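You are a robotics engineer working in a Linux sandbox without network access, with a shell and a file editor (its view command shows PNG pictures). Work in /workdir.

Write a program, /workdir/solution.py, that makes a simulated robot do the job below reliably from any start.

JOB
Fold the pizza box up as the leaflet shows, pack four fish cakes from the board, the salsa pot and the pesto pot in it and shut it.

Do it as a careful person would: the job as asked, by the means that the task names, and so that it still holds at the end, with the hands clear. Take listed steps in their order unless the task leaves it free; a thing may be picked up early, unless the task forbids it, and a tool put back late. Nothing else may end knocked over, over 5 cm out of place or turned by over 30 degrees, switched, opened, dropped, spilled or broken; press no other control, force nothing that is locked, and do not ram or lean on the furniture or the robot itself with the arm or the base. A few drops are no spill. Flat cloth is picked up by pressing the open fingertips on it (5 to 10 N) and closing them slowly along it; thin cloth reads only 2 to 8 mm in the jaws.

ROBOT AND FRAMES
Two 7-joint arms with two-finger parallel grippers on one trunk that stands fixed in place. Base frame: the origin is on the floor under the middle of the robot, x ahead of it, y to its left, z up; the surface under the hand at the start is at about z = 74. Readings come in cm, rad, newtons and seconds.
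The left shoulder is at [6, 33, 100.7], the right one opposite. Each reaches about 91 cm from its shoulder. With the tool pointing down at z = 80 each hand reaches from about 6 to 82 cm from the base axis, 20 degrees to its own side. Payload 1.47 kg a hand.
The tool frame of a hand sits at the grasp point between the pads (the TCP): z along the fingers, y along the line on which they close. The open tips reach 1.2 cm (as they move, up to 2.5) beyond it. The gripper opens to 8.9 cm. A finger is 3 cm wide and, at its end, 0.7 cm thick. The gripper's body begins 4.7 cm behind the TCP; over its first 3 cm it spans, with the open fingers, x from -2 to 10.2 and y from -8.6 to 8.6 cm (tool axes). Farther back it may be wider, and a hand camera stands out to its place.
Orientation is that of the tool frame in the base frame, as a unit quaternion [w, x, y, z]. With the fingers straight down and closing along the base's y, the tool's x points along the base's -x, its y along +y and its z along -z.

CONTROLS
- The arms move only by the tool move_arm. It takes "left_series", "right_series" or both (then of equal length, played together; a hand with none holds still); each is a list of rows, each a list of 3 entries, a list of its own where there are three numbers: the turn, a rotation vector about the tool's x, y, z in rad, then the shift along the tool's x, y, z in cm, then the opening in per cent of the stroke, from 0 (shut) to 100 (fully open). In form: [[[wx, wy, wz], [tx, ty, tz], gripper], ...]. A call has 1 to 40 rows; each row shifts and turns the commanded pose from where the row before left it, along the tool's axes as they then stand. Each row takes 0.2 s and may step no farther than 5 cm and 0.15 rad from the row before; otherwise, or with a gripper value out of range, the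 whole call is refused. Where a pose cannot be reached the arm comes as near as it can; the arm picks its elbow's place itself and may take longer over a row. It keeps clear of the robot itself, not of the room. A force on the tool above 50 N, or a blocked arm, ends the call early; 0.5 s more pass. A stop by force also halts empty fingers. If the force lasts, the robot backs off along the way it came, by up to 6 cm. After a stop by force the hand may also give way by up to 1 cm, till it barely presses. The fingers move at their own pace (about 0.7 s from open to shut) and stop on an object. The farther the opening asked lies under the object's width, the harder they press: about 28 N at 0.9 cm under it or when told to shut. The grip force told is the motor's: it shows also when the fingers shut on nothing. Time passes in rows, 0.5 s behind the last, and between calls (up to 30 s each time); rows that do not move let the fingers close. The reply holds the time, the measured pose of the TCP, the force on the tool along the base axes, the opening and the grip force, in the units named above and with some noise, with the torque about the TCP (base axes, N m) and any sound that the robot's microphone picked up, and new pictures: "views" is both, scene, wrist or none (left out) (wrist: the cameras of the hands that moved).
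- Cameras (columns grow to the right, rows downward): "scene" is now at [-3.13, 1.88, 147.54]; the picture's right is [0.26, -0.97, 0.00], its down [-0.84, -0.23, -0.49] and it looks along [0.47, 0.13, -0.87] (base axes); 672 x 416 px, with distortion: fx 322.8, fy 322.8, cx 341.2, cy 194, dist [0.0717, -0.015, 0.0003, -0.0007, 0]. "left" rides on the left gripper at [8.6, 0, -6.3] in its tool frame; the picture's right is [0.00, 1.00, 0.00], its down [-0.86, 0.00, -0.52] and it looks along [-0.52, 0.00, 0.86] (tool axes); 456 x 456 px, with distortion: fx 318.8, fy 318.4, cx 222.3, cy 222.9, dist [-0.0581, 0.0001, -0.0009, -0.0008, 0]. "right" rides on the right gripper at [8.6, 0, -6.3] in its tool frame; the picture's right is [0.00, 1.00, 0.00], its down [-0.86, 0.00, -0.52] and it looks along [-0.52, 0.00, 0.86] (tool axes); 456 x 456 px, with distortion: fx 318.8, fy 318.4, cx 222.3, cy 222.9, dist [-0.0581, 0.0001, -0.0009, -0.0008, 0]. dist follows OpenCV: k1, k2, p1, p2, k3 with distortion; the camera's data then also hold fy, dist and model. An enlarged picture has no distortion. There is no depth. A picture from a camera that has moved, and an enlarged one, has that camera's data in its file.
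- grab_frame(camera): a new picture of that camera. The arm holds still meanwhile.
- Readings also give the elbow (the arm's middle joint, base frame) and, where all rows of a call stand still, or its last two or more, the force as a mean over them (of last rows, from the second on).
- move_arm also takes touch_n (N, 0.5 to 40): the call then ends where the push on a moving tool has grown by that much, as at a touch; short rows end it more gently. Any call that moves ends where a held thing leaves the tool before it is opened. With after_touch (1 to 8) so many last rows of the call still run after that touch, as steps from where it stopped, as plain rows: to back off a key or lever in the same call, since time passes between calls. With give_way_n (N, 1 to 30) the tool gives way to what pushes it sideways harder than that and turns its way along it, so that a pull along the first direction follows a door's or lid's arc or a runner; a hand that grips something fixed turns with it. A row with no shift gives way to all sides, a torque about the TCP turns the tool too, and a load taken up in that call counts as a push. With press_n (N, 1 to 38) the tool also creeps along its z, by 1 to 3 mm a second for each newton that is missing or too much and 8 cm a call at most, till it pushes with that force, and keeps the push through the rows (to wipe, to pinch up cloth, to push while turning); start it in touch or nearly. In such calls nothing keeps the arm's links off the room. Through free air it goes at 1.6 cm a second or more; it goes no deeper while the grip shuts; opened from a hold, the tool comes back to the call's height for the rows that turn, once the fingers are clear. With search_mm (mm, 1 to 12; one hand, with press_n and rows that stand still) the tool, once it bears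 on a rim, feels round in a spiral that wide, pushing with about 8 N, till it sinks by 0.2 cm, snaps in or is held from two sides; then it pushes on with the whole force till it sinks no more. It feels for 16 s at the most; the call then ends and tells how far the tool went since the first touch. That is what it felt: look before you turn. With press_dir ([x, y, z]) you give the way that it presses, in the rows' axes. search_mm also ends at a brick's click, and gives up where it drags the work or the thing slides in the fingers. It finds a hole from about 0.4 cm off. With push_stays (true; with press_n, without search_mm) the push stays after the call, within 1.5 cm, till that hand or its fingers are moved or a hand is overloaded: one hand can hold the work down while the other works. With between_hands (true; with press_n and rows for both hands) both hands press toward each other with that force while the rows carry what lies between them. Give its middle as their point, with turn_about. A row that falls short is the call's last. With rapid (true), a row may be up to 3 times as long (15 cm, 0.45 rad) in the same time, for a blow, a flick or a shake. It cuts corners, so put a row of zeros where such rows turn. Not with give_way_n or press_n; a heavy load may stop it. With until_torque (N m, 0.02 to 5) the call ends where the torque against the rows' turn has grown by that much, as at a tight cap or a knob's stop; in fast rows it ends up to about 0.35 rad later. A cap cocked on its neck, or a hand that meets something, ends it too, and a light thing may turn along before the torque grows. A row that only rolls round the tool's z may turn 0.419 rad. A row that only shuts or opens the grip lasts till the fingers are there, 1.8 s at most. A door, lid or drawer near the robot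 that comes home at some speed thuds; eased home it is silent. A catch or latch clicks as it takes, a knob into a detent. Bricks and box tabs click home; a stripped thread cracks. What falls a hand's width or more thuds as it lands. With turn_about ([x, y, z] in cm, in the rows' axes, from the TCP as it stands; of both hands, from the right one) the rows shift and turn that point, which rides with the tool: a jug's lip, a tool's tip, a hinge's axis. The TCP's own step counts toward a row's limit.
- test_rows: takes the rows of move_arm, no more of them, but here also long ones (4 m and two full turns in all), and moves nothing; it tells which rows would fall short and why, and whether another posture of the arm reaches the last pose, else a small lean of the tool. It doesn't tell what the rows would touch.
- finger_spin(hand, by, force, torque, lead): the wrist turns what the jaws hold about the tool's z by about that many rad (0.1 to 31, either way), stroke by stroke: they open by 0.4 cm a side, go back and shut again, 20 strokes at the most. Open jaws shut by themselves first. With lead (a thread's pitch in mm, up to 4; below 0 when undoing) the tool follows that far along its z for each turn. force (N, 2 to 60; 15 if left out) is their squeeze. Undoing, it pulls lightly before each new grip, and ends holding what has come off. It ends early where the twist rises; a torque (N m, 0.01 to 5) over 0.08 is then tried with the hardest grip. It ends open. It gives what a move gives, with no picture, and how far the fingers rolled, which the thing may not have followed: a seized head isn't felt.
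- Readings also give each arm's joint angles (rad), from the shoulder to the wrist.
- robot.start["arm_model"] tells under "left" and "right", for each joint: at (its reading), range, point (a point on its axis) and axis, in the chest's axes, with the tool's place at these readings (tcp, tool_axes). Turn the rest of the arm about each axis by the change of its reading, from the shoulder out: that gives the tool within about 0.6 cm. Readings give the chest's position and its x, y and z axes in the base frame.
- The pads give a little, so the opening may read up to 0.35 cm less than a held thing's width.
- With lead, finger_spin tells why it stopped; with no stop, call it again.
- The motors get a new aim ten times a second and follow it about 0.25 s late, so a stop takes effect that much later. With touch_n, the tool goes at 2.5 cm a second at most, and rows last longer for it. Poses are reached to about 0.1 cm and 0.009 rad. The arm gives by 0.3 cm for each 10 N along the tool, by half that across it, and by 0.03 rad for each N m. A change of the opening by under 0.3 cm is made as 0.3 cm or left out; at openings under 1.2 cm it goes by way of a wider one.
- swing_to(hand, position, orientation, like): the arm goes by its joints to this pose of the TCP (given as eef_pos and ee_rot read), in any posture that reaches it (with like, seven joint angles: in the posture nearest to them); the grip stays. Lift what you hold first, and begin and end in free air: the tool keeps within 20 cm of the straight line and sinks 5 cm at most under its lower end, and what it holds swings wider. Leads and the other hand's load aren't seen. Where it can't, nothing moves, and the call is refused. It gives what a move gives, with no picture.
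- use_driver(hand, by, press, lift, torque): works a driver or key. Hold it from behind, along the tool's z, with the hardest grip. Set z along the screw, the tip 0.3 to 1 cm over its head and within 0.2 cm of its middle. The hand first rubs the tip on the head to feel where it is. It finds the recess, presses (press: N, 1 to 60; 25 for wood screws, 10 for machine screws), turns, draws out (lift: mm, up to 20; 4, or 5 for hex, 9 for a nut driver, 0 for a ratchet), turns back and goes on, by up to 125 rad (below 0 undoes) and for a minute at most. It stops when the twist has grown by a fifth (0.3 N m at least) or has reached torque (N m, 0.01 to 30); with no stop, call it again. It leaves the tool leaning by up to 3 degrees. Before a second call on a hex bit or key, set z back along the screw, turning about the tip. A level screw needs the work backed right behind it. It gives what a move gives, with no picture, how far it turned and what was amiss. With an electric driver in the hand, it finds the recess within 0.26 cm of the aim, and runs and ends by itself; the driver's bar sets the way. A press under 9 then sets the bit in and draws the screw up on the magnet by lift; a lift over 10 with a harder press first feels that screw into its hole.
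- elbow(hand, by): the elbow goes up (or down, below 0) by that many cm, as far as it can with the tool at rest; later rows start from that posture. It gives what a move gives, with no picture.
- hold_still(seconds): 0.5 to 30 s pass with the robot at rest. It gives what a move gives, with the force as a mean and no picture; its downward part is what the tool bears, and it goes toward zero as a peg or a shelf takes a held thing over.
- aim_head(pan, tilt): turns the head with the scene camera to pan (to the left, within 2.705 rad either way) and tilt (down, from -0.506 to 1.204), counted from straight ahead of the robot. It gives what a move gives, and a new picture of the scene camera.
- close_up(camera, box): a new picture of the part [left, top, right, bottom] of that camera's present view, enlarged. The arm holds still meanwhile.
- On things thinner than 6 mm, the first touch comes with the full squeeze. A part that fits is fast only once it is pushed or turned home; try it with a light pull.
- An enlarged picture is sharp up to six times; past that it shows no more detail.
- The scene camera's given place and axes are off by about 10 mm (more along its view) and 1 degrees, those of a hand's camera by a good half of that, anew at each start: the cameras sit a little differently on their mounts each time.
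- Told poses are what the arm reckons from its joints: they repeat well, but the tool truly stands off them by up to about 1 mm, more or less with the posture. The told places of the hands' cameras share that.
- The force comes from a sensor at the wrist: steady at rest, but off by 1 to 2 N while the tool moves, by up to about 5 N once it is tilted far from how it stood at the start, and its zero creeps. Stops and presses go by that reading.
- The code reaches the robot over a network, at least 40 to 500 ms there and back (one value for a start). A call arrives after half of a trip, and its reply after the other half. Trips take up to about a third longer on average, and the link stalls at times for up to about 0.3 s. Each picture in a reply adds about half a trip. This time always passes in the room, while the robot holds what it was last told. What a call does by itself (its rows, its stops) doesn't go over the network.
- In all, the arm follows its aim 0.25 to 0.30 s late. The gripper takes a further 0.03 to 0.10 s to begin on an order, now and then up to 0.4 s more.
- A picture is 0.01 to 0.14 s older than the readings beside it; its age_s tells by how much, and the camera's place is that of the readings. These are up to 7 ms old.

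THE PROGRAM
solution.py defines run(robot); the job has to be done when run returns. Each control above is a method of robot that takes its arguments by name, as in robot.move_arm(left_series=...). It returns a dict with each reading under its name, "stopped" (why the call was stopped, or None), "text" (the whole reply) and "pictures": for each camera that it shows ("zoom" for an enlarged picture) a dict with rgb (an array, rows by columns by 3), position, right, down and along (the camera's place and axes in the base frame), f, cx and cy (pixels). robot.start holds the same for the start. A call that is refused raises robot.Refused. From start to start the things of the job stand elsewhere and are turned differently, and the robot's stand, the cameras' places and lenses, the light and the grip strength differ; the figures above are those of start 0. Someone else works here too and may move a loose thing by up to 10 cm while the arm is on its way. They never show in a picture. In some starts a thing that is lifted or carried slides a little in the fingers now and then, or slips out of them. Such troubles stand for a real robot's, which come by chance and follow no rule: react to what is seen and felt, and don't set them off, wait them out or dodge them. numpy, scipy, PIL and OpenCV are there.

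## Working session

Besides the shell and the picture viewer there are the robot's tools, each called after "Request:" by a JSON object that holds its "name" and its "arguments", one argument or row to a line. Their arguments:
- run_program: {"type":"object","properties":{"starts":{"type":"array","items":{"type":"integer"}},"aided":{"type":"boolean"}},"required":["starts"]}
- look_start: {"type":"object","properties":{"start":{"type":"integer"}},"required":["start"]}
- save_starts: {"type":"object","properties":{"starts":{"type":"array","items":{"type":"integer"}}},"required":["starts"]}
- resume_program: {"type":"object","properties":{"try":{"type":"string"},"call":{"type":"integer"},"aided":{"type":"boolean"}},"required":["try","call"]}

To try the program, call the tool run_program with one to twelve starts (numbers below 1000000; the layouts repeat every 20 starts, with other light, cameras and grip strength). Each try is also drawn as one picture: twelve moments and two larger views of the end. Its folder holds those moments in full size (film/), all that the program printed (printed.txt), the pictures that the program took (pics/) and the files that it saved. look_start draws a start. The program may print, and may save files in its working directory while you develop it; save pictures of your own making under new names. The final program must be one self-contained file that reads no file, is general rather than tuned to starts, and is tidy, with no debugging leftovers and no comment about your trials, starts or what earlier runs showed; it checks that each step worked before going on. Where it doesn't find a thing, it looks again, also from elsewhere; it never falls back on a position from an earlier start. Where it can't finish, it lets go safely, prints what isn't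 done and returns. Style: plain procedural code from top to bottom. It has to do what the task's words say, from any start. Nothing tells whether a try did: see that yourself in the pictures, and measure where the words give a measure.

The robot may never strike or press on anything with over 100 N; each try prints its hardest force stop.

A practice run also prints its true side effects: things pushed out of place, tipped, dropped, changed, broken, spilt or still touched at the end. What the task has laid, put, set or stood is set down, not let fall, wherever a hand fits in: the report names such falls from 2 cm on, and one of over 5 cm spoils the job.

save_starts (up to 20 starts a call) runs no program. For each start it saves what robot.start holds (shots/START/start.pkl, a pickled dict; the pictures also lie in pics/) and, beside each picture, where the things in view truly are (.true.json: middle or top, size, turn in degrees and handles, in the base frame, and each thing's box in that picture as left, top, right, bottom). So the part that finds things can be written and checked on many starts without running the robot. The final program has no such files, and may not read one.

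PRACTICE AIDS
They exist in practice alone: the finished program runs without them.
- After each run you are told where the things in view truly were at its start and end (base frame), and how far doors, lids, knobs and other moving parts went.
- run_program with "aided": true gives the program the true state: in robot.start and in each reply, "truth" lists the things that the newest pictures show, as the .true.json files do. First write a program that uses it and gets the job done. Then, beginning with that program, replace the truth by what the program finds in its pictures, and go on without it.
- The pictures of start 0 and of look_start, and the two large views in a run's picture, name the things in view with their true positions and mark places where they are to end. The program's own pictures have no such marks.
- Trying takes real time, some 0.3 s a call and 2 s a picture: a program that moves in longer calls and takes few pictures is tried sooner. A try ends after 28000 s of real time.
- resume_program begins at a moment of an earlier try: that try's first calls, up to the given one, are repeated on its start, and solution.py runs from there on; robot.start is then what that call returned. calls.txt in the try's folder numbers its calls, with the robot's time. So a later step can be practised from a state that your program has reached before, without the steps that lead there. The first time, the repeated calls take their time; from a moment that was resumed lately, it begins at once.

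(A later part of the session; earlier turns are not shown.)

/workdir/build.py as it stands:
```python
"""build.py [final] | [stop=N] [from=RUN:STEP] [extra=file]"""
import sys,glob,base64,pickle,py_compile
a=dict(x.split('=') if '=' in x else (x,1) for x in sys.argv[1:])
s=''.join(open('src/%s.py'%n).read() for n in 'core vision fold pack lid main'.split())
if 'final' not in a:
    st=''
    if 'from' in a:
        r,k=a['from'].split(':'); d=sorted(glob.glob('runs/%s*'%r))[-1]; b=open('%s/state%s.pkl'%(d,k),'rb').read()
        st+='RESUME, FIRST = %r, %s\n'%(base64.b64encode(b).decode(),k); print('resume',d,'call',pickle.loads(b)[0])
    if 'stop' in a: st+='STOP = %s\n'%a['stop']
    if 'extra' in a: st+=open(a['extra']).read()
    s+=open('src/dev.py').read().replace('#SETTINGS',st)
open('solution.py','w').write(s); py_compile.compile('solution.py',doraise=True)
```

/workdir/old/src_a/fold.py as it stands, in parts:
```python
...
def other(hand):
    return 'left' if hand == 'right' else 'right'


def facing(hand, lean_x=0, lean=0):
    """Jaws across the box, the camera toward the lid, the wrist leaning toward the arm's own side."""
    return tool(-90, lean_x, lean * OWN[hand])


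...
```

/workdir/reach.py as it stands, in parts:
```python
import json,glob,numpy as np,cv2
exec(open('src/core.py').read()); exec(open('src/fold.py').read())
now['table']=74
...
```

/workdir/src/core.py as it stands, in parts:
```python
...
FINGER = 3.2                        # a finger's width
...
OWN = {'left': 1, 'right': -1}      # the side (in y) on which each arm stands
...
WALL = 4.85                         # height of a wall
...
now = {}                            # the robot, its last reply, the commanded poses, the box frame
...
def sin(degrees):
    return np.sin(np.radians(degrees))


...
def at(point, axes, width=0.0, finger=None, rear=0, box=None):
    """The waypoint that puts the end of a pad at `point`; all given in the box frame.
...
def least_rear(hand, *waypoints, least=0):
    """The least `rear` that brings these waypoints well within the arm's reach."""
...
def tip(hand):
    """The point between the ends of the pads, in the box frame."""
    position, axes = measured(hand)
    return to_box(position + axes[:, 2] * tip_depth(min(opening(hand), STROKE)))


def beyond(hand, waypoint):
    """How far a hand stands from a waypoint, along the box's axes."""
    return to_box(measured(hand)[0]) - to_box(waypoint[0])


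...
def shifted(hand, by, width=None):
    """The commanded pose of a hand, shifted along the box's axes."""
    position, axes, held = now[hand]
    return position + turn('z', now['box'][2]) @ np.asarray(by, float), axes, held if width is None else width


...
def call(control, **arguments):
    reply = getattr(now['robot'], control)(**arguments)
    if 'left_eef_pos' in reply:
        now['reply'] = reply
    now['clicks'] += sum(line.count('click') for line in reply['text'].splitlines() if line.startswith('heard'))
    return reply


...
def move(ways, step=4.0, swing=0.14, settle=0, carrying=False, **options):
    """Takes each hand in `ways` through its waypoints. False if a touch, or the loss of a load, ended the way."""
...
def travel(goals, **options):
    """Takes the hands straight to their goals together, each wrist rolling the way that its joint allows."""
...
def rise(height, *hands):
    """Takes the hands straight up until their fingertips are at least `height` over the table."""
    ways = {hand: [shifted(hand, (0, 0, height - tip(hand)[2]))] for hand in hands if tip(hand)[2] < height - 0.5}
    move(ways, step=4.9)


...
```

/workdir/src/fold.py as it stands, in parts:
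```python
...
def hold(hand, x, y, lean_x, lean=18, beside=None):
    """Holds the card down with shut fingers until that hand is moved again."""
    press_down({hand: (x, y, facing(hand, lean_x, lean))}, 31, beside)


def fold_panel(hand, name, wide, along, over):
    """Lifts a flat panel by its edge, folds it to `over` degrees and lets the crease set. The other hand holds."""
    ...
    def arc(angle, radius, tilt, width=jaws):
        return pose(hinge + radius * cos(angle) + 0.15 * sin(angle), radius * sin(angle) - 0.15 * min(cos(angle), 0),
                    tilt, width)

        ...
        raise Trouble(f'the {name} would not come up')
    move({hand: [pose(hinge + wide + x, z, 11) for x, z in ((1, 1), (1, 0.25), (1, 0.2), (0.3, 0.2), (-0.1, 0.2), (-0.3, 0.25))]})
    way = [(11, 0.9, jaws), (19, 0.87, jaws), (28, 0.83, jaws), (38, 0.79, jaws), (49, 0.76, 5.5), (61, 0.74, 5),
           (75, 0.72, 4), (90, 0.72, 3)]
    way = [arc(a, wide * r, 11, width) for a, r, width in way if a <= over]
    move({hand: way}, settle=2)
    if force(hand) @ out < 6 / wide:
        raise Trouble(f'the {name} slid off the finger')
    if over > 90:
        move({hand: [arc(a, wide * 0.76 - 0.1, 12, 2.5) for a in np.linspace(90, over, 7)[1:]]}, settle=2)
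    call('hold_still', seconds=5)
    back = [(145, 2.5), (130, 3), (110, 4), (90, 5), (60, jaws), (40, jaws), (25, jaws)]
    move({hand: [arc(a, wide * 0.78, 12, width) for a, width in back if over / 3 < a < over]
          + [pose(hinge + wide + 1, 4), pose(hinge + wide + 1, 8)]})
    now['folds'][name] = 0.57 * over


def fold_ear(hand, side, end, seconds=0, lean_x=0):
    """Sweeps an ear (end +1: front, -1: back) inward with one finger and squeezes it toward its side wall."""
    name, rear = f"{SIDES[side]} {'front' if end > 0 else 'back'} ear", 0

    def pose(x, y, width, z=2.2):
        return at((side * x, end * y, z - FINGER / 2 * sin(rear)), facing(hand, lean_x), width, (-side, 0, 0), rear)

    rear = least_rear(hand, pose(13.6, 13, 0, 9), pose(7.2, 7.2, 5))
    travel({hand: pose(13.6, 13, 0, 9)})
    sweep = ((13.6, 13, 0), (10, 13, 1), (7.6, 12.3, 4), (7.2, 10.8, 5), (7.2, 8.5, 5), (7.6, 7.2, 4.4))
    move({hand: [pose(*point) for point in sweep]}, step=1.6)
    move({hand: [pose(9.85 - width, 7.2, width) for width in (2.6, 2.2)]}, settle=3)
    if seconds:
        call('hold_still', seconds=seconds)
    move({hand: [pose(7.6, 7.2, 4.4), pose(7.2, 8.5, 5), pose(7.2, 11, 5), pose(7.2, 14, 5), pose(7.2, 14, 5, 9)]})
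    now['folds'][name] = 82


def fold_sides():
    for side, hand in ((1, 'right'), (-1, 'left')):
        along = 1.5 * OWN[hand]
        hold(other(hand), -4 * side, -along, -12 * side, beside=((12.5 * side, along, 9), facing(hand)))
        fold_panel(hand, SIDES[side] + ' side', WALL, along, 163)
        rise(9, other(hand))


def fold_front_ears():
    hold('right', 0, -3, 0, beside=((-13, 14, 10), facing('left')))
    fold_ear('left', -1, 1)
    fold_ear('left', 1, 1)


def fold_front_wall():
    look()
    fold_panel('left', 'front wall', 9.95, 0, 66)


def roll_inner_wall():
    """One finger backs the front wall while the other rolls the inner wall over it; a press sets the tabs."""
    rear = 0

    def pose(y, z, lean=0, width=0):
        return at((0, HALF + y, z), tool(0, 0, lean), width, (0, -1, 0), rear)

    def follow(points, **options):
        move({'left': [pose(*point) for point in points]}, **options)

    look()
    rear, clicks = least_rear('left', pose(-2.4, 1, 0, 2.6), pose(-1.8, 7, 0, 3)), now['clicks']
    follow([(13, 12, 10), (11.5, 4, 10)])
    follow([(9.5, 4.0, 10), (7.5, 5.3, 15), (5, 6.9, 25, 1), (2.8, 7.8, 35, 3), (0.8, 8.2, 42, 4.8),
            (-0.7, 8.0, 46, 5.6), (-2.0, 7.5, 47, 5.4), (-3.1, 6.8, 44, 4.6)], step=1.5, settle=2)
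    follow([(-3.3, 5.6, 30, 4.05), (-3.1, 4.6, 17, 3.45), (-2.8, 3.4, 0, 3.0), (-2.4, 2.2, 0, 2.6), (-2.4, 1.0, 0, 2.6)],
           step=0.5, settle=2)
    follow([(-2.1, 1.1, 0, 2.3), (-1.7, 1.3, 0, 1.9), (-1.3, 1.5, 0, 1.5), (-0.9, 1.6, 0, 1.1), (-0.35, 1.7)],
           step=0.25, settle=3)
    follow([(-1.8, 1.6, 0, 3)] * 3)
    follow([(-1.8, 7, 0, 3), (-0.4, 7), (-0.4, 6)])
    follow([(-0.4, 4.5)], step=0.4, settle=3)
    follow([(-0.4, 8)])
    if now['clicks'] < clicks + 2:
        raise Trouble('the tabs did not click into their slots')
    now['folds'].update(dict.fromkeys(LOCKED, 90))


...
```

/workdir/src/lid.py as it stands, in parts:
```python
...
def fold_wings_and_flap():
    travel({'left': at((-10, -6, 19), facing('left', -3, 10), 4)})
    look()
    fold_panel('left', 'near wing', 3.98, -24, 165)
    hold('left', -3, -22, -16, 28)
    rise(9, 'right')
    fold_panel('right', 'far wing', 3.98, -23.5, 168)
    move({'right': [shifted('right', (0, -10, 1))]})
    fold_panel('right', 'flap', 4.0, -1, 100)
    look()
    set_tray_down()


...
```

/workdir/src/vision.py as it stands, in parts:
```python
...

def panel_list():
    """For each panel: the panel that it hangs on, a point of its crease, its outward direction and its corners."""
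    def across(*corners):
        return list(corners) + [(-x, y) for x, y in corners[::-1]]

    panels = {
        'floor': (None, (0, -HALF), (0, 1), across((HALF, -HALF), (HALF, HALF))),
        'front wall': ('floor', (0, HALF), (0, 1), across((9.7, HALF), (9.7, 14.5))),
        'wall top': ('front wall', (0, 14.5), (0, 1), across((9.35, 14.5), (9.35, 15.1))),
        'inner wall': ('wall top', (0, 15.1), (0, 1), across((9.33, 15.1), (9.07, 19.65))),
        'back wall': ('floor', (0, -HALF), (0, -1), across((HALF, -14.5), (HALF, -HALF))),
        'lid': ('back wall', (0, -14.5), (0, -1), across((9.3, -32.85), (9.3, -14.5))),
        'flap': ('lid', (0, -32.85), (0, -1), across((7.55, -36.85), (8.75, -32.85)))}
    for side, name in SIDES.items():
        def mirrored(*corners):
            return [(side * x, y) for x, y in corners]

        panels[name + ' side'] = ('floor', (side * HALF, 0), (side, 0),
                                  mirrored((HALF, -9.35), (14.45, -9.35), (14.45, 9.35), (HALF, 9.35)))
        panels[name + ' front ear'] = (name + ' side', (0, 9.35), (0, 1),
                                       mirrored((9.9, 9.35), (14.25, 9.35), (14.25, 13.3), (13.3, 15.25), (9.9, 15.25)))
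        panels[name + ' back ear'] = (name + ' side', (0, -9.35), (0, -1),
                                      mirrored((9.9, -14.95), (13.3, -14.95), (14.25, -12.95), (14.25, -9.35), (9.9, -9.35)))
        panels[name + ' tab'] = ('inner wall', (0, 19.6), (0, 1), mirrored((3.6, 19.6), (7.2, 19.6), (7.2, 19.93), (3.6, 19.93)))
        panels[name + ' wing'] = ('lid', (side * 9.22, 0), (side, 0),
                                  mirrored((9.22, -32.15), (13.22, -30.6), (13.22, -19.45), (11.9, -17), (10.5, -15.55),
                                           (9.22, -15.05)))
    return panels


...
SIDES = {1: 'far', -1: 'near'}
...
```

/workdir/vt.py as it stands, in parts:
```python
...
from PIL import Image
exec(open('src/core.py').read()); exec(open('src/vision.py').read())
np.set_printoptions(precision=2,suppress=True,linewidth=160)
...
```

```bash
cd /workdir; ls runs | tail -8; cat b.sh mont.py
```

```text
055_start13
055_start15
055_start4
056_start0
057_start0
058_start0
059_start0
060_start0
# b.sh RUN [grep pattern]
d=$(ls -d runs/$1* | tail -1); grep -E "${2:-.}" $d/brief.txt | sed -E 's/fit_box:[0-9]+<//; s/<[a-z_]+:[0-9]+//; s/-0\.0 /0 /g; s/([[ ])0\.0 /\10 /g' | cut -c1-${3:-170}
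import sys, glob
from PIL import Image
def mont(files, out, cols=2, w=672):
    ims=[Image.open(f).convert('RGB') for f in files]
    ims=[i.resize((w,int(i.height*w/i.width))) for i in ims]
    h=max(i.height for i in ims); rows=(len(ims)+cols-1)//cols
    M=Image.new('RGB',(w*cols,h*rows))
    for k,i in enumerate(ims): M.paste(i,((k%cols)*w,(k//cols)*h))
    M.save(out)
if __name__=='__main__':
    run=sorted(glob.glob('runs/%s*'%sys.argv[1]))[-1]; kind=sys.argv[2]; n=int(sys.argv[3])
    mont(sorted(glob.glob(run+'/pics/*%s.png'%kind))[-n:], 'pics/m.png', int(sys.argv[4]) if len(sys.argv)>4 else 2, int(sys.argv[5]) if len(sys.argv)>5 else 560)
```

```bash
cd /workdir && sh b.sh 056 . 200 | sed -n 18,110p
```

```text
== done 0 t36 [37.5 -13.5 -0.0] box[0.05 -0.03 0.04] 
== step 1 fold_sides call 20
21 t40 press_down:648 L[-4.1 1.6 8.9] F[-0.2 0.1 -0.2] w0.0 g18.9 R[12.5 -1.6 8.9] F[0 -0.4 0.2] w0.0 g22.9 
   fit 22 look:532 [37.5 -13.5 -0.0] share 0.94/174 box[0.06 -0.04 0.02] 
23 t43 press_down:652 L[-4.1 1.5 0.8] F[-2.6 2.5 10.7] w0.0 g19.3 
24 t45 bear:215 L[-4.1 1.4 0.7] F[-4.4 6.7 23.6] w0.0 g22.0 
25 t46 bear:215 L[-4.1 1.4 0.8] F[1.3 -1.6 24.0] w0.0 g22.1 
26 t47 bear:215 L[-4.1 1.4 0.7] F[-2.4 4.3 34.6] w0.0 g22.4 
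27 t49 bear:215 L[-4.1 1.4 0.8] F[0.2 -0.9 28.9] w0.0 g21.6 
   fit 28 look:532 [37.6 -13.5 -0.0] share 0.95/169 box[0.08 0.05 0.02] 
29 t51 fold_panel:726 R[12.0 -1.6 8.2] F[0 -0.4 0.0] w7.1 g0.0 
30 t53 fold_panel:729 R[12.1 -1.6 0.3] F[-0.1 -0.5 3.4] w7.1 g0.6 
31 t55 fold_panel:730 R[10.8 -1.6 0.4] F[9.9 0.1 -0.2] w7.3 g4.9 
32 t56 bear:215 L[-4.3 1.5 0.8] F[-0.8 0.2 31.2] w0.0 g21.6 R[10.7 -1.6 0.4] F[11.3 -0.3 0.5] w7.3 g5.4 
33 t57 bear:215 L[-4.3 1.5 0.7] F[-2.8 2.1 35.4] w0.0 g21.6 R[10.7 -1.7 0.4] F[13.3 -1.1 0.1] w7.3 g7.1 
34 t60 fold_panel:734 R[9.5 -1.7 3.3] F[10.7 -2.3 2.0] w7.3 g6.0 ls=39
35 t61 fold_panel:736 R[11.7 -1.6 1.7] F[0.1 -0.2 0.0] w7.1 g0.1 ls=16
36 t63 fold_panel:741 R[10.5 -1.6 0.9] F[1.6 0.4 0.0] w7.1 g0.4 
37 t66 fold_panel:745 R[8.4 -1.5 3.9] F[5.5 -0.4 1.9] w3.1 g3.0 ls=85
38 t68 fold_panel:749 R[5.7 -1.5 2.8] F[3.9 -0.9 9.7] w2.6 g1.2 lbe=-6 lfe=-6 ls=138
39 t73 fold_panel:750 L[-4.3 1.5 0.7] F[-2.8 1.7 35.2] w0.0 g21.9 R[5.6 -1.5 2.7] F[3.7 -0.8 8.8] w2.5 g1.1 lbe=-11 lfe=-11
40 t76 fold_panel:752 R[11.7 -1.6 8.2] F[0 -0.7 0.2] w7.1 g0.0 lbe=-1 lfe=-1 ls=81
41 t77 rise:263 L[-4.7 2.4 6.7] F[-0.2 -0.1 0.0] w0.0 g18.9 
42 t79 press_down:648 L[-12.5 1.5 8.9] F[-0.4 0.3 0.0] w0.0 g19.4 R[4.1 -1.5 8.9] F[-0.2 -0.1 0.0] w0.0 g22.8 
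   fit 43 look:532 [37.2 -13.0 -0.6] share 0.95/134 box[0.12 -0.01 -0.41] fs=84(0/0)
44 t81 press_down:652 R[4.2 -1.6 0.7] F[-4.8 -1.7 18.3] w0.0 g21.9 
45 t83 bear:215 R[4.2 -1.6 0.7] F[-5.5 -0.6 28.3] w0.0 g22.0 
46 t84 bear:215 R[4.2 -1.6 0.7] F[0.1 0.6 27.6] w0.0 g22.2 
   fit 47 look:532 [37.2 -13.0 -0.5] share 0.84/135 box[0.10 -0.03 -0.45] fs=84(0/0)
48 t85 fold_panel:726 L[-12.0 1.6 8.2] F[0 -0.1 0.5] w7.1 g0.5 
49 t87 fold_panel:729 L[-12.0 1.5 0.3] F[-2.2 2.5 6.4] w7.2 g2.3 
50 t89 fold_panel:730 L[-10.7 1.5 0.3] F[-7.8 0.5 5.7] w7.3 g5.1 
51 t91 bear:215 L[-10.6 1.5 0.3] F[-10.9 0.1 3.9] w7.3 g6.3 R[4.2 -1.6 0.7] F[-0.9 0.3 32.0] w0.0 g21.5 
52 t92 bear:215 L[-10.4 1.5 0.3] F[-12.3 0.7 2.5] w7.3 g7.2 R[4.3 -1.6 0.7] F[-0.3 0.1 32.8] w0.0 g22.5 
53 t95 fold_panel:734 L[-9.6 1.7 2.7] F[-13.0 1.9 0.8] w7.3 g7.0 rs=30
54 t96 fold_panel:736 L[-11.5 1.6 1.7] F[-0.1 -0.1 0.0] w7.1 g0.1 rs=10
55 t98 fold_panel:741 L[-10.3 1.5 0.9] F[-2.4 0 -0.1] w7.2 g1.5 
56 t100 fold_panel:745 L[-8.2 1.5 3.7] F[-5.5 -1.6 -0.1] w3.0 g3.0 rs=82
57 t103 fold_panel:749 L[-5.3 1.4 2.7] F[-7.0 3.8 9.8] w2.6 g3.1 rbe=-10 rfe=-10 rs=140
58 t108 fold_panel:750 L[-5.2 1.4 2.6] F[-6.3 2.6 7.7] w2.5 g3.3 R[4.5 -1.6 0.7] F[2.3 0.1 32.0] w0.0 g21.9 rbe=-14 rfe=-14
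59 t111 fold_panel:752 L[-11.5 1.7 8.2] F[-0.6 -0.2 -0.1] w7.2 g0.0 rbe=-1 rfe=-1 rs=82
60 t112 rise:263 R[3.4 -1.6 7.5] F[-0.1 -0.1 -0.1] w0.0 g23.0 
== done 1 t112 [37.2 -13.0 -0.5] box[0.00 -0.03 -0.45] ls=81 rs=82
== step 2 fold_front_ears call 60
61 t114 press_down:648 L[-13.0 14.1 10.0] F[-0.3 0.4 0.0] w0.0 g23.2 R[0.1 -3.1 8.7] F[0.2 0 -0.1] w0.0 g22.6 
   fit 62 look:532 [37.1 -13.0 -1.5] share 1.00/87 box[0.08 0.04 0.52] fs=82(7/7) ns=75(26/26)
63 t116 press_down:652 R[0.1 -3.1 0.7] F[-6.0 -3.3 22.4] w0.0 g21.3 
64 t118 bear:215 R[0.1 -3.1 0.7] F[-4.7 0.2 28.4] w0.0 g21.5 
65 t119 bear:215 R[0.1 -3.1 0.7] F[-0.7 0.1 28.2] w0.0 g21.1 
   fit 66 look:532 [37.2 -13.0 -1.5] share 0.94/90 box[0.01 0.03 0.52] fs=82(8/8) ns=74(26/26)
67 t120 fold_ear:765 L[-13.7 13.1 9.0] F[-0.1 0.1 -0.3] w0.0 g22.9 
68 t123 fold_ear:767 L[-9.8 7.2 2.2] F[-0.1 0.5 0.0] w4.4 g0.6 rfe=152 rs=80
69 t125 fold_ear:768 L[-8.8 7.3 2.2] F[0.2 0.1 0.0] w2.2 g0.2 rfe=154 rs=85
70 t127 fold_ear:771 L[-9.8 14.1 8.9] F[-0.2 0.3 -0.1] w5.0 g0.1 rfe=84 rs=79
71 t129 fold_ear:765 L[13.6 13.0 9.0] F[-0.7 0.2 -0.5] w0.0 g21.1 
72 t132 fold_ear:767 L[9.7 7.1 2.2] F[-0.8 0.3 0.2] w4.4 g0.3 lfe=144
73 t134 fold_ear:768 L[8.8 7.2 2.2] F[2.7 0.8 -0.4] w2.3 g1.4 lfe=151 ls=93
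74 t136 fold_ear:771 L[9.7 14.0 9.0] F[-0.2 0.1 -0.1] w5.0 g0.0 lfe=81 ls=79
== done 2 t136 [37.2 -13.0 -1.5] box[0.21 -0.07 -0.48] lfe=81 ls=79 rfe=84 rs=79
== step 3 fold_front_wall call 74
   fit 75 look:532 [37.3 -13.1 -2.2] share 0.96/171 box[0.11 0.02 0.24] fs=80(21/21) ns=75(26/26) nfe=82(0/0) ffe=85(6/6)
76 t139 fold_panel:726 L[0 16.1 8.4] F[-0.4 -0.3 -0.3] w8.9 g0.1 
77 t142 fold_panel:729 L[0 16.1 0.4] F[-0.8 0.3 3.7] w8.9 g1.3 
78 t143 fold_panel:730 L[0.1 15.2 0.3] F[0.1 15.8 7.3] w8.9 g0.8 
79 t145 bear:215 L[0.1 15.2 0.3] F[1.3 14.3 3.7] w8.9 g1.3 R[0 -3.1 0.7] F[-0.3 -2.6 33.1] w0.0 g22.2 
80 t147 fold_panel:734 L[-0.1 12.0 6.7] F[-0.3 0 -0.0] w8.9 g0.0 iw=-2 wt=3
81 t149 fold_panel:736 L[-0.1 16.1 1.8] F[-0.5 -0.1 -0.3] w8.9 g0.1 
82 t151 fold_panel:729 L[0 16.1 0.4] F[-2.2 1.0 4.6] w8.9 g0.9 
83 t153 fold_panel:730 L[0.1 15.2 0.3] F[-0.8 15.4 7.1] w8.9 g1.4 
84 t154 bear:215 L[0.1 15.2 0.3] F[1.3 14.0 3.6] w8.9 g1.4 R[0 -3.1 0.7] F[-0.5 -3.3 33.1] w0.0 g21.9 
85 t157 fold_panel:734 L[0.1 12.2 6.6] F[0.8 5.1 1.7] w8.9 g1.0 fw=21 iw=14 wt=28
86 t158 fold_panel:736 L[0 16.1 1.8] F[0 0.4 0.2] w8.9 g0.1 fw=3 iw=-0 wt=9
87 t160 fold_panel:741 L[0 14.9 1.1] F[0.3 2.1 0.0] w8.9 g1.2 
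88 t162 fold_panel:745 L[0 10.9 6.9] F[-0.8 4.0 1.5] w5.1 g2.1 fw=39 iw=10 wt=43
89 t168 fold_panel:750 L[0 10.9 7.0] F[-0.3 3.9 1.6] w5.0 g1.9 R[0 -3.2 0.7] F[-0.6 -3.5 33.3] w0.0 g22.2 
90 t169 fold_panel:752 L[-0.1 16.1 8.3] F[-0.7 0.1 -0.4] w8.9 g0.0 fw=20 iw=1 wt=21
== done 3 t169 [37.3 -13.1 -2.2] box[0.01 -0.09 0.24] fw=20 lfe=81 ls=79 rfe=84 rs=79 wt=21
== step 4 roll_inner_wall call 90
   fit 91 look:532 [37.3 -13.2 -2.1] share 0.86/126 box[0.03 0.02 0.11] fs=80(20/20) ns=71(25/26) nfe=82(0/0) ffe=82(0/0) fw=33(1/6)
92 t172 roll_inner_wall:806 L[0 21.1 4.0] F[-0.3 0.2 0.1] w0.0 g22.7 
93 t175 roll_inner_wall:807 L[0.1 8.2 5.5] F[-0.5 4.4 5.7] w4.7 g1.7 fw=92 iw=16 lfe=99 rfe=98 wt=40
94 t180 roll_inner_wall:809 L[0.2 8.2 2.9] F[-10.6 12.1 39.7] w3.5 g20.2 iw=105 lfe=92 ls=85 rfe=92 rs=85 wt=36
95 t183 roll_inner_wall:811 L[0.2 9.3 2.2] F[-0.8 5.1 12.1] w0.9 g26.3 iw=122 lfe=90 ls=88 rfe=90 rs=88 wt=57
96 t185 roll_inner_wall:813 L[-0.1 9.2 1.7] F[0.6 -1.7 2.3] w3.0 g1.1 fw=89 iw=113 wt=47
97 t186 roll_inner_wall:814 L[-0.1 9.3 6.1] F[-0.5 0.9 0.4] w0.0 g22.6 fw=52 iw=79 lfe=81 ls=82 rfe=84 rs=82 wt=31
98 t188 roll_inner_wall:815 L[-0.1 8.8 5.1] F[-3.2 -1.8 9.2] w0.0 g22.7 fw=54 iw=89 lfe=87 ls=90 rfe=87 rs=90 wt=33
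99 t189 roll_inner_wall:816 L[0 9.2 8.0] F[0.1 0.5 -0.1] w0.0 g23.1 fw=51 iw=66 lfe=81 ls=82 rfe=84 rs=82 wt=28
FAILED at 99 roll_inner_wall box[0.03 0.02 0.11] fw=51 iw=66 lfe=81 ls=82 rfe=84 rs=82 wt=28
Traceback (most recent call last):
  File "solution.py", line 1172, in wrapped
    try: step()
         ~~~~^^
  File "solution.py", line 818, in roll_inner_wall
```

```bash
cd /workdir && sh b.sh 059 . 200
```

```text
== step 1 fold_sides call 20
21 t40 press_down:648 L[-4.1 1.5 8.9] F[0 -0.4 -0.3] w0.0 g18.9 R[12.5 -1.6 9.0] F[0.2 -0.4 -0.2] w0.0 g22.3 
   fit 22 look:532 [37.5 -13.5 -0.0] share 0.94/174 box[0.06 -0.03 0.03] 
23 t43 press_down:652 L[-4.1 1.4 0.7] F[-2.5 2.7 10.6] w0.0 g18.8 
24 t45 bear:215 L[-4.1 1.4 0.7] F[-4.3 4.9 22.6] w0.0 g21.5 
25 t46 bear:215 L[-4.1 1.4 0.7] F[0.5 1.1 26.9] w0.0 g22.2 
   fit 26 look:532 [37.6 -13.5 -0.1] share 0.95/168 box[0.06 0.04 0.06] 
27 t48 fold_panel:726 R[12.0 -1.6 8.2] F[0 -0.4 -0.2] w7.1 g0.1 
28 t50 fold_panel:729 R[12.1 -1.6 0.3] F[-0.3 -0.7 3.0] w7.1 g0.3 
29 t52 fold_panel:730 R[10.7 -1.6 0.3] F[9.3 -0.1 -0.0] w7.3 g4.9 
30 t53 bear:215 L[-4.2 1.5 0.7] F[-2.3 3.2 31.5] w0.0 g21.7 R[10.7 -1.6 0.4] F[11.2 -0.7 0.3] w7.3 g5.7 ls=2
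31 t54 bear:215 L[-4.3 1.5 0.7] F[-2.5 4.1 33.5] w0.0 g22.1 R[10.6 -1.6 0.4] F[13.3 -1.0 0.3] w7.3 g6.6 
32 t57 fold_panel:734 R[9.5 -1.7 3.3] F[10.3 -2.6 1.7] w7.3 g6.1 ls=39
33 t58 fold_panel:736 R[11.7 -1.6 1.7] F[0.3 0 0.0] w7.1 g0.0 ls=15
34 t60 fold_panel:741 R[10.5 -1.5 0.8] F[1.0 -0.4 0.4] w7.1 g0.2 
35 t63 fold_panel:745 R[8.3 -1.5 3.9] F[5.3 0.6 1.1] w3.1 g2.8 ls=86
36 t65 fold_panel:749 R[5.7 -1.5 2.3] F[8.8 -2.9 15.7] w2.7 g3.6 lbe=-19 lfe=-19 ls=144
37 t71 fold_panel:750 L[-4.3 1.4 0.7] F[-2.9 3.6 33.1] w0.0 g21.5 R[5.4 -1.5 2.1] F[6.7 -2.5 13.5] w2.6 g2.6 lbe=-39 lfe=-39 ls=149
38 t73 fold_panel:752 R[11.7 -1.6 8.2] F[0.3 -0.4 0.1] w7.2 g0.1 lbe=-16 lfe=-16 ls=86
39 t74 rise:263 L[-4.8 2.2 6.8] F[-0.1 0.1 0.0] w0.0 g18.5 
40 t76 press_down:648 L[-12.6 1.7 9.0] F[-0.3 0.3 -0.3] w0.0 g18.8 R[4.0 -1.5 8.8] F[0.1 -0.3 0.0] w0.0 g21.6 
   fit 41 look:532 [37.2 -13.2 -0.7] share 0.95/134 box[0.09 -0.01 -0.26] fs=93(0/0)
42 t78 press_down:652 R[4.1 -1.5 0.7] F[-6.4 -1.6 19.6] w0.0 g21.6 
43 t80 bear:215 R[4.1 -1.5 0.7] F[-4.6 0.1 26.1] w0.0 g22.0 
44 t81 bear:215 R[4.1 -1.5 0.7] F[-1.7 0.4 32.8] w0.0 g22.0 
   fit 45 look:532 [37.2 -13.2 -0.7] share 0.85/136 box[0.06 -0.01 -0.28] fs=93(0/0)
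46 t82 fold_panel:726 L[-12.0 1.6 8.3] F[-0.9 0 0.3] w7.1 g0.5 
47 t84 fold_panel:729 L[-12.0 1.6 0.3] F[-0.3 1.8 3.5] w7.2 g1.1 
48 t86 fold_panel:730 L[-10.7 1.5 0.3] F[-7.0 0 4.0] w7.3 g4.0 
49 t88 bear:215 L[-10.7 1.5 0.3] F[-10.6 -0.2 3.1] w7.3 g6.2 R[4.1 -1.5 0.7] F[-1.3 0.4 32.7] w0.0 g21.6 
50 t89 bear:215 L[-10.5 1.5 0.3] F[-12.6 1.5 2.8] w7.3 g6.8 R[4.2 -1.5 0.7] F[-0.2 0.1 31.8] w0.0 g21.9 
51 t92 fold_panel:734 L[-9.6 1.7 2.7] F[-12.8 2.3 0.7] w7.3 g6.5 rs=30
52 t93 fold_panel:736 L[-11.5 1.6 1.8] F[-0.3 -0.3 0.1] w7.1 g0.2 rs=10
53 t95 fold_panel:741 L[-10.3 1.6 0.9] F[-1.1 0 0.2] w7.1 g0.4 
54 t97 fold_panel:745 L[-8.3 1.4 3.9] F[-5.9 -0.1 1.7] w3.0 g2.8 rs=82
55 t100 fold_panel:749 L[-5.1 1.4 2.4] F[-10.6 8.5 20.2] w2.6 g3.1 rbe=-25 rfe=-25 rs=146
56 t105 fold_panel:750 L[-4.8 1.4 2.0] F[-5.2 3.6 11.8] w2.5 g1.2 R[4.4 -1.6 0.7] F[3.0 -0.7 29.7] w0.0 g22.1 rbe=-58 rfe=-58 rs=155
57 t108 fold_panel:752 L[-11.5 1.6 8.2] F[0 0.2 -0.2] w7.2 g0.0 rbe=-28 rfe=-28 rs=89
58 t109 rise:263 R[3.3 -1.6 7.6] F[-0.3 -0.2 -0.2] w0.0 g22.4 
== done 1 t109 [37.2 -13.2 -0.7] box[-0.04 -0.01 -0.28] lbe=-16 lfe=-16 ls=86 rbe=-28 rfe=-28 rs=89
== step 2 fold_front_ears call 58
59 t110 press_down:648 L[-13.1 14.1 9.9] F[-0.7 0.2 -0.2] w0.0 g21.3 R[0.1 -3.0 8.7] F[-0.2 0.1 -0.1] w0.0 g21.6 
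   fit 60 look:532 [37.1 -13.3 -1.5] share 0.60/86 box[0.06 0.07 0.52] fs=87(8/8) ns=48(0/26)
   fit 61 look:532 [37.1 -13.2 -1.5] share 0.60/86 box[0.07 0.03 0.50] fs=87(8/8) ns=52(0/26)
   fit 64 look:532 [37.1 -13.2 -1.5] share 0.77/202 box[0.06 0.03 0.51] fs=87(26/26) ns=88(52/52)
65 t114 press_down:652 R[0.1 -3.0 0.7] F[-7.4 -1.2 23.5] w0.0 g21.6 
66 t116 bear:215 R[0.1 -3.0 0.7] F[-3.7 0.3 25.9] w0.0 g21.7 
67 t117 bear:215 R[0.1 -3.0 0.7] F[-1.5 -1.6 31.3] w0.0 g21.5 
   fit 68 look:532 [37.2 -13.3 -1.5] share 0.86/85 box[-0.00 0.06 0.52] fs=87(7/7) ns=93(26/26)
69 t118 fold_ear:765 L[-13.6 13.1 8.9] F[0 -0.2 -0.2] w0.0 g21.2 
70 t121 fold_ear:767 L[-9.8 7.2 2.2] F[0 0.3 0.0] w4.4 g0.5 rfe=152 rs=86
71 t123 fold_ear:768 L[-8.7 7.3 2.1] F[-0.3 0.2 -0.1] w2.2 g0.3 rs=89
72 t125 fold_ear:771 L[-9.7 14.1 8.9] F[-0.1 0.4 -0.3] w5.0 g0.1 rfe=83 rs=85
73 t127 fold_ear:765 L[13.5 13.0 9.0] F[-0.3 0.1 -0.3] w0.0 g20.6 
74 t130 fold_ear:767 L[9.8 7.2 2.2] F[-0.6 0.8 0.0] w4.4 g0.4 lfe=150 ls=83
75 t132 fold_ear:768 L[8.7 7.2 2.2] F[-0.2 0.2 0.1] w2.2 g0.2 lfe=154 ls=89
76 t134 fold_ear:771 L[9.7 14.0 8.9] F[0 0.1 -0.5] w5.0 g0.1 lfe=83 ls=83
== done 2 t134 [37.2 -13.3 -1.5] box[-0.00 0.06 0.52] lbe=-16 lfe=83 ls=83 rbe=-28 rfe=83 rs=85
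== step 3 fold_front_wall call 76
   fit 77 look:532 [37.1 -13.3 -1.2] share 0.77/176 box[0.10 0.06 0.18] fs=83(21/21) ns=44(0/26) nfe=85(1/5) ffe=81(6/6)
78 t137 fold_panel:726 L[-0.1 16.2 8.3] F[-0.2 0.3 -0.5] w8.9 g0.1 
79 t139 fold_panel:729 L[0 16.2 0.4] F[-1.0 1.3 5.0] w8.9 g0.3 
80 t141 fold_panel:730 L[0.1 15.3 0.3] F[-0.4 15.0 8.6] w8.9 g0.3 
81 t143 bear:215 L[0.1 15.2 0.4] F[0.4 14.7 4.4] w8.9 g0.6 R[0.1 -3.0 0.7] F[-2.0 -2.3 34.3] w0.0 g22.2 
82 t145 fold_panel:734 L[-0.1 12.0 6.5] F[-0.2 0.1 -0.2] w8.9 g0.1 iw=-2 wt=6
83 t146 fold_panel:736 L[0 16.3 1.8] F[-0.2 -0.1 0.2] w8.9 g0.0 
84 t149 fold_panel:729 L[0 16.2 0.4] F[-0.7 0.9 4.5] w8.9 g0.2 
85 t150 fold_panel:730 L[0.1 15.2 0.3] F[-0.5 14.7 8.3] w8.9 g0.3 
86 t152 bear:215 L[0.1 15.1 0.3] F[0.3 14.6 4.3] w8.9 g0.8 R[0.1 -3.0 0.7] F[-2.1 -2.8 34.1] w0.0 g23.1 
87 t154 fold_panel:734 L[0.1 12.2 6.5] F[0.9 5.1 1.7] w8.9 g0.0 fw=24 iw=13 wt=26
88 t156 fold_panel:736 L[0 16.1 1.8] F[-0.3 0.1 -0.2] w8.9 g0.0 fw=5 iw=0 wt=9
89 t158 fold_panel:741 L[0 14.9 1.0] F[-0.1 0.2 -0.5] w8.9 g0.1 
90 t160 fold_panel:745 L[0 11.1 6.9] F[0.2 3.9 1.2] w5.0 g1.7 fw=48 iw=8 wt=23
91 t166 fold_panel:750 L[0 11.0 6.9] F[0 3.4 0.8] w5.0 g1.7 R[0.1 -3.0 0.7] F[-2.0 -2.9 34.3] w0.0 g21.8 
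92 t167 fold_panel:752 L[-0.1 16.2 8.2] F[-0.2 0 0.1] w8.9 g0.1 fw=25 iw=1 wt=11
== done 3 t167 [37.1 -13.3 -1.2] box[0.10 -0.04 0.18] fw=25 lbe=-16 lfe=83 ls=83 rbe=-28 rfe=83 rs=85 wt=11
== step 4 roll_inner_wall call 92
93 t169 roll_inner_wall:1188 L[0 21.2 3.5] F[-0.5 0.3 -0.4] w0.0 g22.6 
94 t172 roll_inner_wall:1189 L[0 10.7 5.7] F[-0.3 1.7 0.3] w5.0 g0.0 fw=89 iw=4 lfe=90 rfe=90 wt=18
95 t174 roll_inner_wall:1190 L[0 9.6 5.4] F[-0.6 3.8 2.7] w5.0 g0.6 fw=91 iw=9 lfe=96 rfe=98 wt=27
96 t176 roll_inner_wall:1190 L[0 8.4 4.9] F[-0.8 3.6 4.2] w4.4 g0.4 iw=11 lfe=104 rfe=110 wt=48
97 t178 roll_inner_wall:1190 L[0 8.1 4.3] F[-1.1 3.9 7.7] w5.0 g2.8 wt=61
98 t180 roll_inner_wall:1190 L[0 7.8 4.0] F[-3.4 4.7 14.8] w5.4 g6.0 iw=20 rfe=107 wt=63
99 t182 roll_inner_wall:1190 L[0 7.7 4.0] F[-5.9 5.8 21.9] w4.9 g12.3 iw=37 ls=85 rfe=105 wt=59
100 t183 roll_inner_wall:1190 L[0.1 7.9 2.5] F[-1.2 3.1 8.4] w4.0 g2.5 iw=58 lfe=93 ls=88 rfe=93 rs=88 wt=77
101 t185 roll_inner_wall:1190 L[0 8.2 1.7] F[-0.2 2.6 5.1] w3.1 g5.5 fw=89 lfe=91 rfe=90 wt=87
102 t187 roll_inner_wall:1190 L[0 8.3 1.0] F[-0.1 1.2 4.6] w3.0 g2.5 ls=90 rs=90 wt=94
  ! 102 roll_inner_wall:1190 stopped in row 4 (left hand): the held thing left the tool; the commanded pose is now the measured one
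103 t187 roll_inner_wall:1190 L[0.1 8.3 1.0] F[-1.0 -0.6 2.0] w3.0 g1.9 
104 t189 roll_inner_wall:1191 L[0 8.6 1.0] F[0.2 -1.8 -1.5] w2.5 g3.5 iw=63 wt=96
105 t190 roll_inner_wall:1191 L[0.1 8.8 1.3] F[0.3 -3.4 -2.3] w2.4 g11.1 iw=65
106 t192 roll_inner_wall:1191 L[0 8.9 1.5] F[0.6 -3.8 -2.6] w2.1 g14.0 iw=78 wt=86
107 t194 roll_inner_wall:1191 L[0 9.1 1.6] F[0.7 -4.0 -2.1] w1.8 g16.0 bw=2 iw=89 wt=79
108 t195 roll_inner_wall:1191 L[0.1 9.4 1.5] F[0.1 0.4 -3.3] w0.9 g27.0 iw=110 wt=70
109 t198 roll_inner_wall:1192 L[0.1 9.3 1.6] F[-0.1 0.1 -0.1] w3.0 g0.1 bw=0 iw=103 wt=76
110 t199 roll_inner_wall:1193 L[0.1 9.4 7.0] F[-0.3 0.5 -0.0] w3.0 g0.1 
111 t200 roll_inner_wall:1193 L[0.1 9.3 6.9] F[-0.3 0.4 -0.3] w0.0 g20.4 
112 t202 roll_inner_wall:1193 L[0.1 9.2 6.0] F[-0.1 0.4 -0.0] w0.0 g21.2 
113 t204 roll_inner_wall:1194 L[0.1 9.1 5.1] F[-4.2 3.3 13.0] w0.0 g21.9 fw=90 iw=97 wt=82
  ! 113 roll_inner_wall:1194 heard: click, click
114 t205 roll_inner_wall:1195 L[0.1 9.3 8.0] F[-0.1 0.4 0.3] w0.0 g20.7 
== done 4 t205 [37.1 -13.3 -1.2] box[0.20 0.06 0.18] fw=90 iw=97 lbe=-16 lfe=90 ls=89 rbe=-28 rfe=90 rs=90 wt=82
```

```bash
cd /workdir && python3 - <<'E'
import re
s=open('src/fold.py').read()
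s=s.replace("""    if over > 90:
        move({hand: [arc(a, wide * 0.76 - 0.1, 12, 2.5) for a in np.linspace(90, over, 7)[1:]]}, settle=2)
    call('hold_still', seconds=5)
""","""    if over > 90:
        way, held = [arc(a, wide * 0.76 - 0.1, 12, 2.5) for a in np.linspace(90, over, 7)[1:]], tip(other(hand))
        move({hand: way}, settle=2)
        for _ in range(3):
            move({hand: [shifted(hand, tip(other(hand)) - held - beyond(hand, way[-1]))]}, step=0.5, settle=6)
    call('hold_still', seconds=4)
""")
s=s.replace("now['folds'][name] = 0.57 * over","now['folds'][name] = 0.57 * over if over > 90 else 0.35 * over")
a=s.index("def fold_ear("); b=s.index("def fold_front_wall")
s=s[:a]+'''def fold_ear(hand, side, end, seconds=0, lean_x=0):
    """Sweeps an ear (end +1: front, -1: back) inward with one finger, while the other comes to back its side wall."""
    rear = 0

    def pose(x, y, width, z=2.2):
        return at((side * x, end * y, z - FINGER / 2 * sin(rear)), facing(hand, lean_x), width, (-side, 0, 0), rear)

    rear = least_rear(hand, pose(15, 13, 0, 9), pose(7.2, 7.2, 5))
    travel({hand: pose(15, 13, 0, 9)})
    sweep = ((15, 13, 0), (10, 13, 1), (7.6, 12.3, 4), (7.2, 10.8, 5), (7.2, 8.5, 5), (7.6, 7.2, 4.4))
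    move({hand: [pose(*point) for point in sweep]}, step=1.6)
    move({hand: [pose(9.8 - width, 7.2, width) for width in (2.6, 2.2)]}, settle=3)
    if seconds:
        call('hold_still', seconds=seconds)
    move({hand: [pose(9.8 - width, 7.2, width) for width in (2.8, 3.6, 4.4, 5.2, 6, 6.8, 6.8)] + [pose(3, 7.2, 6.8, 9)]})
    now['folds'][ear(side, end)] = 83


def fold_sides():
    for side, hand in ((1, 'right'), (-1, 'left')):
        along = 1.5 * OWN[hand]
        hold(other(hand), -4 * side, -along, -12 * side, beside=((12.5 * side, along, 9), facing(hand)))
        fold_panel(hand, SIDES[side] + ' side', WALL, along, 154)
        now['folds'].update({ear(side, end): -25 for end in (1, -1)})
        rise(9, other(hand))


def fold_front_ears():
    hold('right', 0, -5.5, 0, beside=((-14, 14, 10), facing('left')))
    fold_ear('left', -1, 1)
    fold_ear('left', 1, 1)


'''+s[b:]
s=s.replace("""    follow([(13, 12, 10), (11.5, 4, 10)])
    follow([(9.5, 4.0, 10), (7.5, 5.3, 15), (5, 6.9, 25, 1), (2.8, 7.8, 35, 3), (0.8, 8.2, 42, 4.8),
            (-0.7, 8.0, 46, 5.6), (-2.0, 7.5, 47, 5.4), (-3.1, 6.8, 44, 4.6)], step=1.5, settle=2)
    follow([(-3.3, 5.6, 30, 4.05), (-3.1, 4.6, 17, 3.45), (-2.8, 3.4, 0, 3.0), (-2.4, 2.2, 0, 2.6), (-2.4, 1.0, 0, 2.6)],
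           step=0.5, settle=2)
""","""    follow([(13, 12, 10), (11.5, 3.6, 10)])
    follow([(9.5, 3.8, 10), (7.5, 5.1, 15), (5, 6.6, 25, 1), (2.8, 7.4, 35, 3), (0.8, 7.7, 42, 4.5), (-0.6, 7.6, 48, 5)],
           step=1.5, settle=2)
    follow([(-1.7, 7.2, 50, 5), (-2.75, 6.4, 48, 4.4), (-3.2, 5.7, 46, 4.9)], step=0.5, settle=2)
    follow([(-3.55, 5, 42, 5.05)], step=0.5, settle=2)
    follow([(-3.7, 3.8, 28, 4.4)], step=0.5, settle=2)
    follow([(-3.5, 2.6, 14, 3.8), (-3, 1.7, 3, 3.2), (-2.7, 0.9, 0, 2.9)], step=0.5, settle=2)
""")
open('src/fold.py','w').write(s)
s=open('src/vision.py').read()
s=s.replace("""def panel_list():""","""def ear(side, end):
    return f"{SIDES[side]} {'front' if end > 0 else 'back'} ear"


def panel_list():""")
s=s.replace("panels[name + ' front ear'] = (name + ' side', (0, 9.35), (0, 1),\n                                       mirrored","panels[ear(side, 1)] = (name + ' side', (0, 9.35), (0, 1),\n                                mirrored")
s=s.replace("panels[name + ' back ear'] = (name + ' side', (0, -9.35), (0, -1),\n                                      mirrored","panels[ear(side, -1)] = (name + ' side', (0, -9.35), (0, -1),\n                                 mirrored")
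open('src/vision.py','w').write(s)
s=open('src/lid.py').read()
s=s.replace("3.98, -24, 165)","3.98, -24, 158)").replace("3.98, -23.5, 168)","3.98, -23.5, 158)").replace("4.0, -1, 100)","4.0, -1, 97)")
open('src/lid.py','w').write(s)
E
python3 build.py from=056:1
```

```text
resume runs/056_start0 call 20
```

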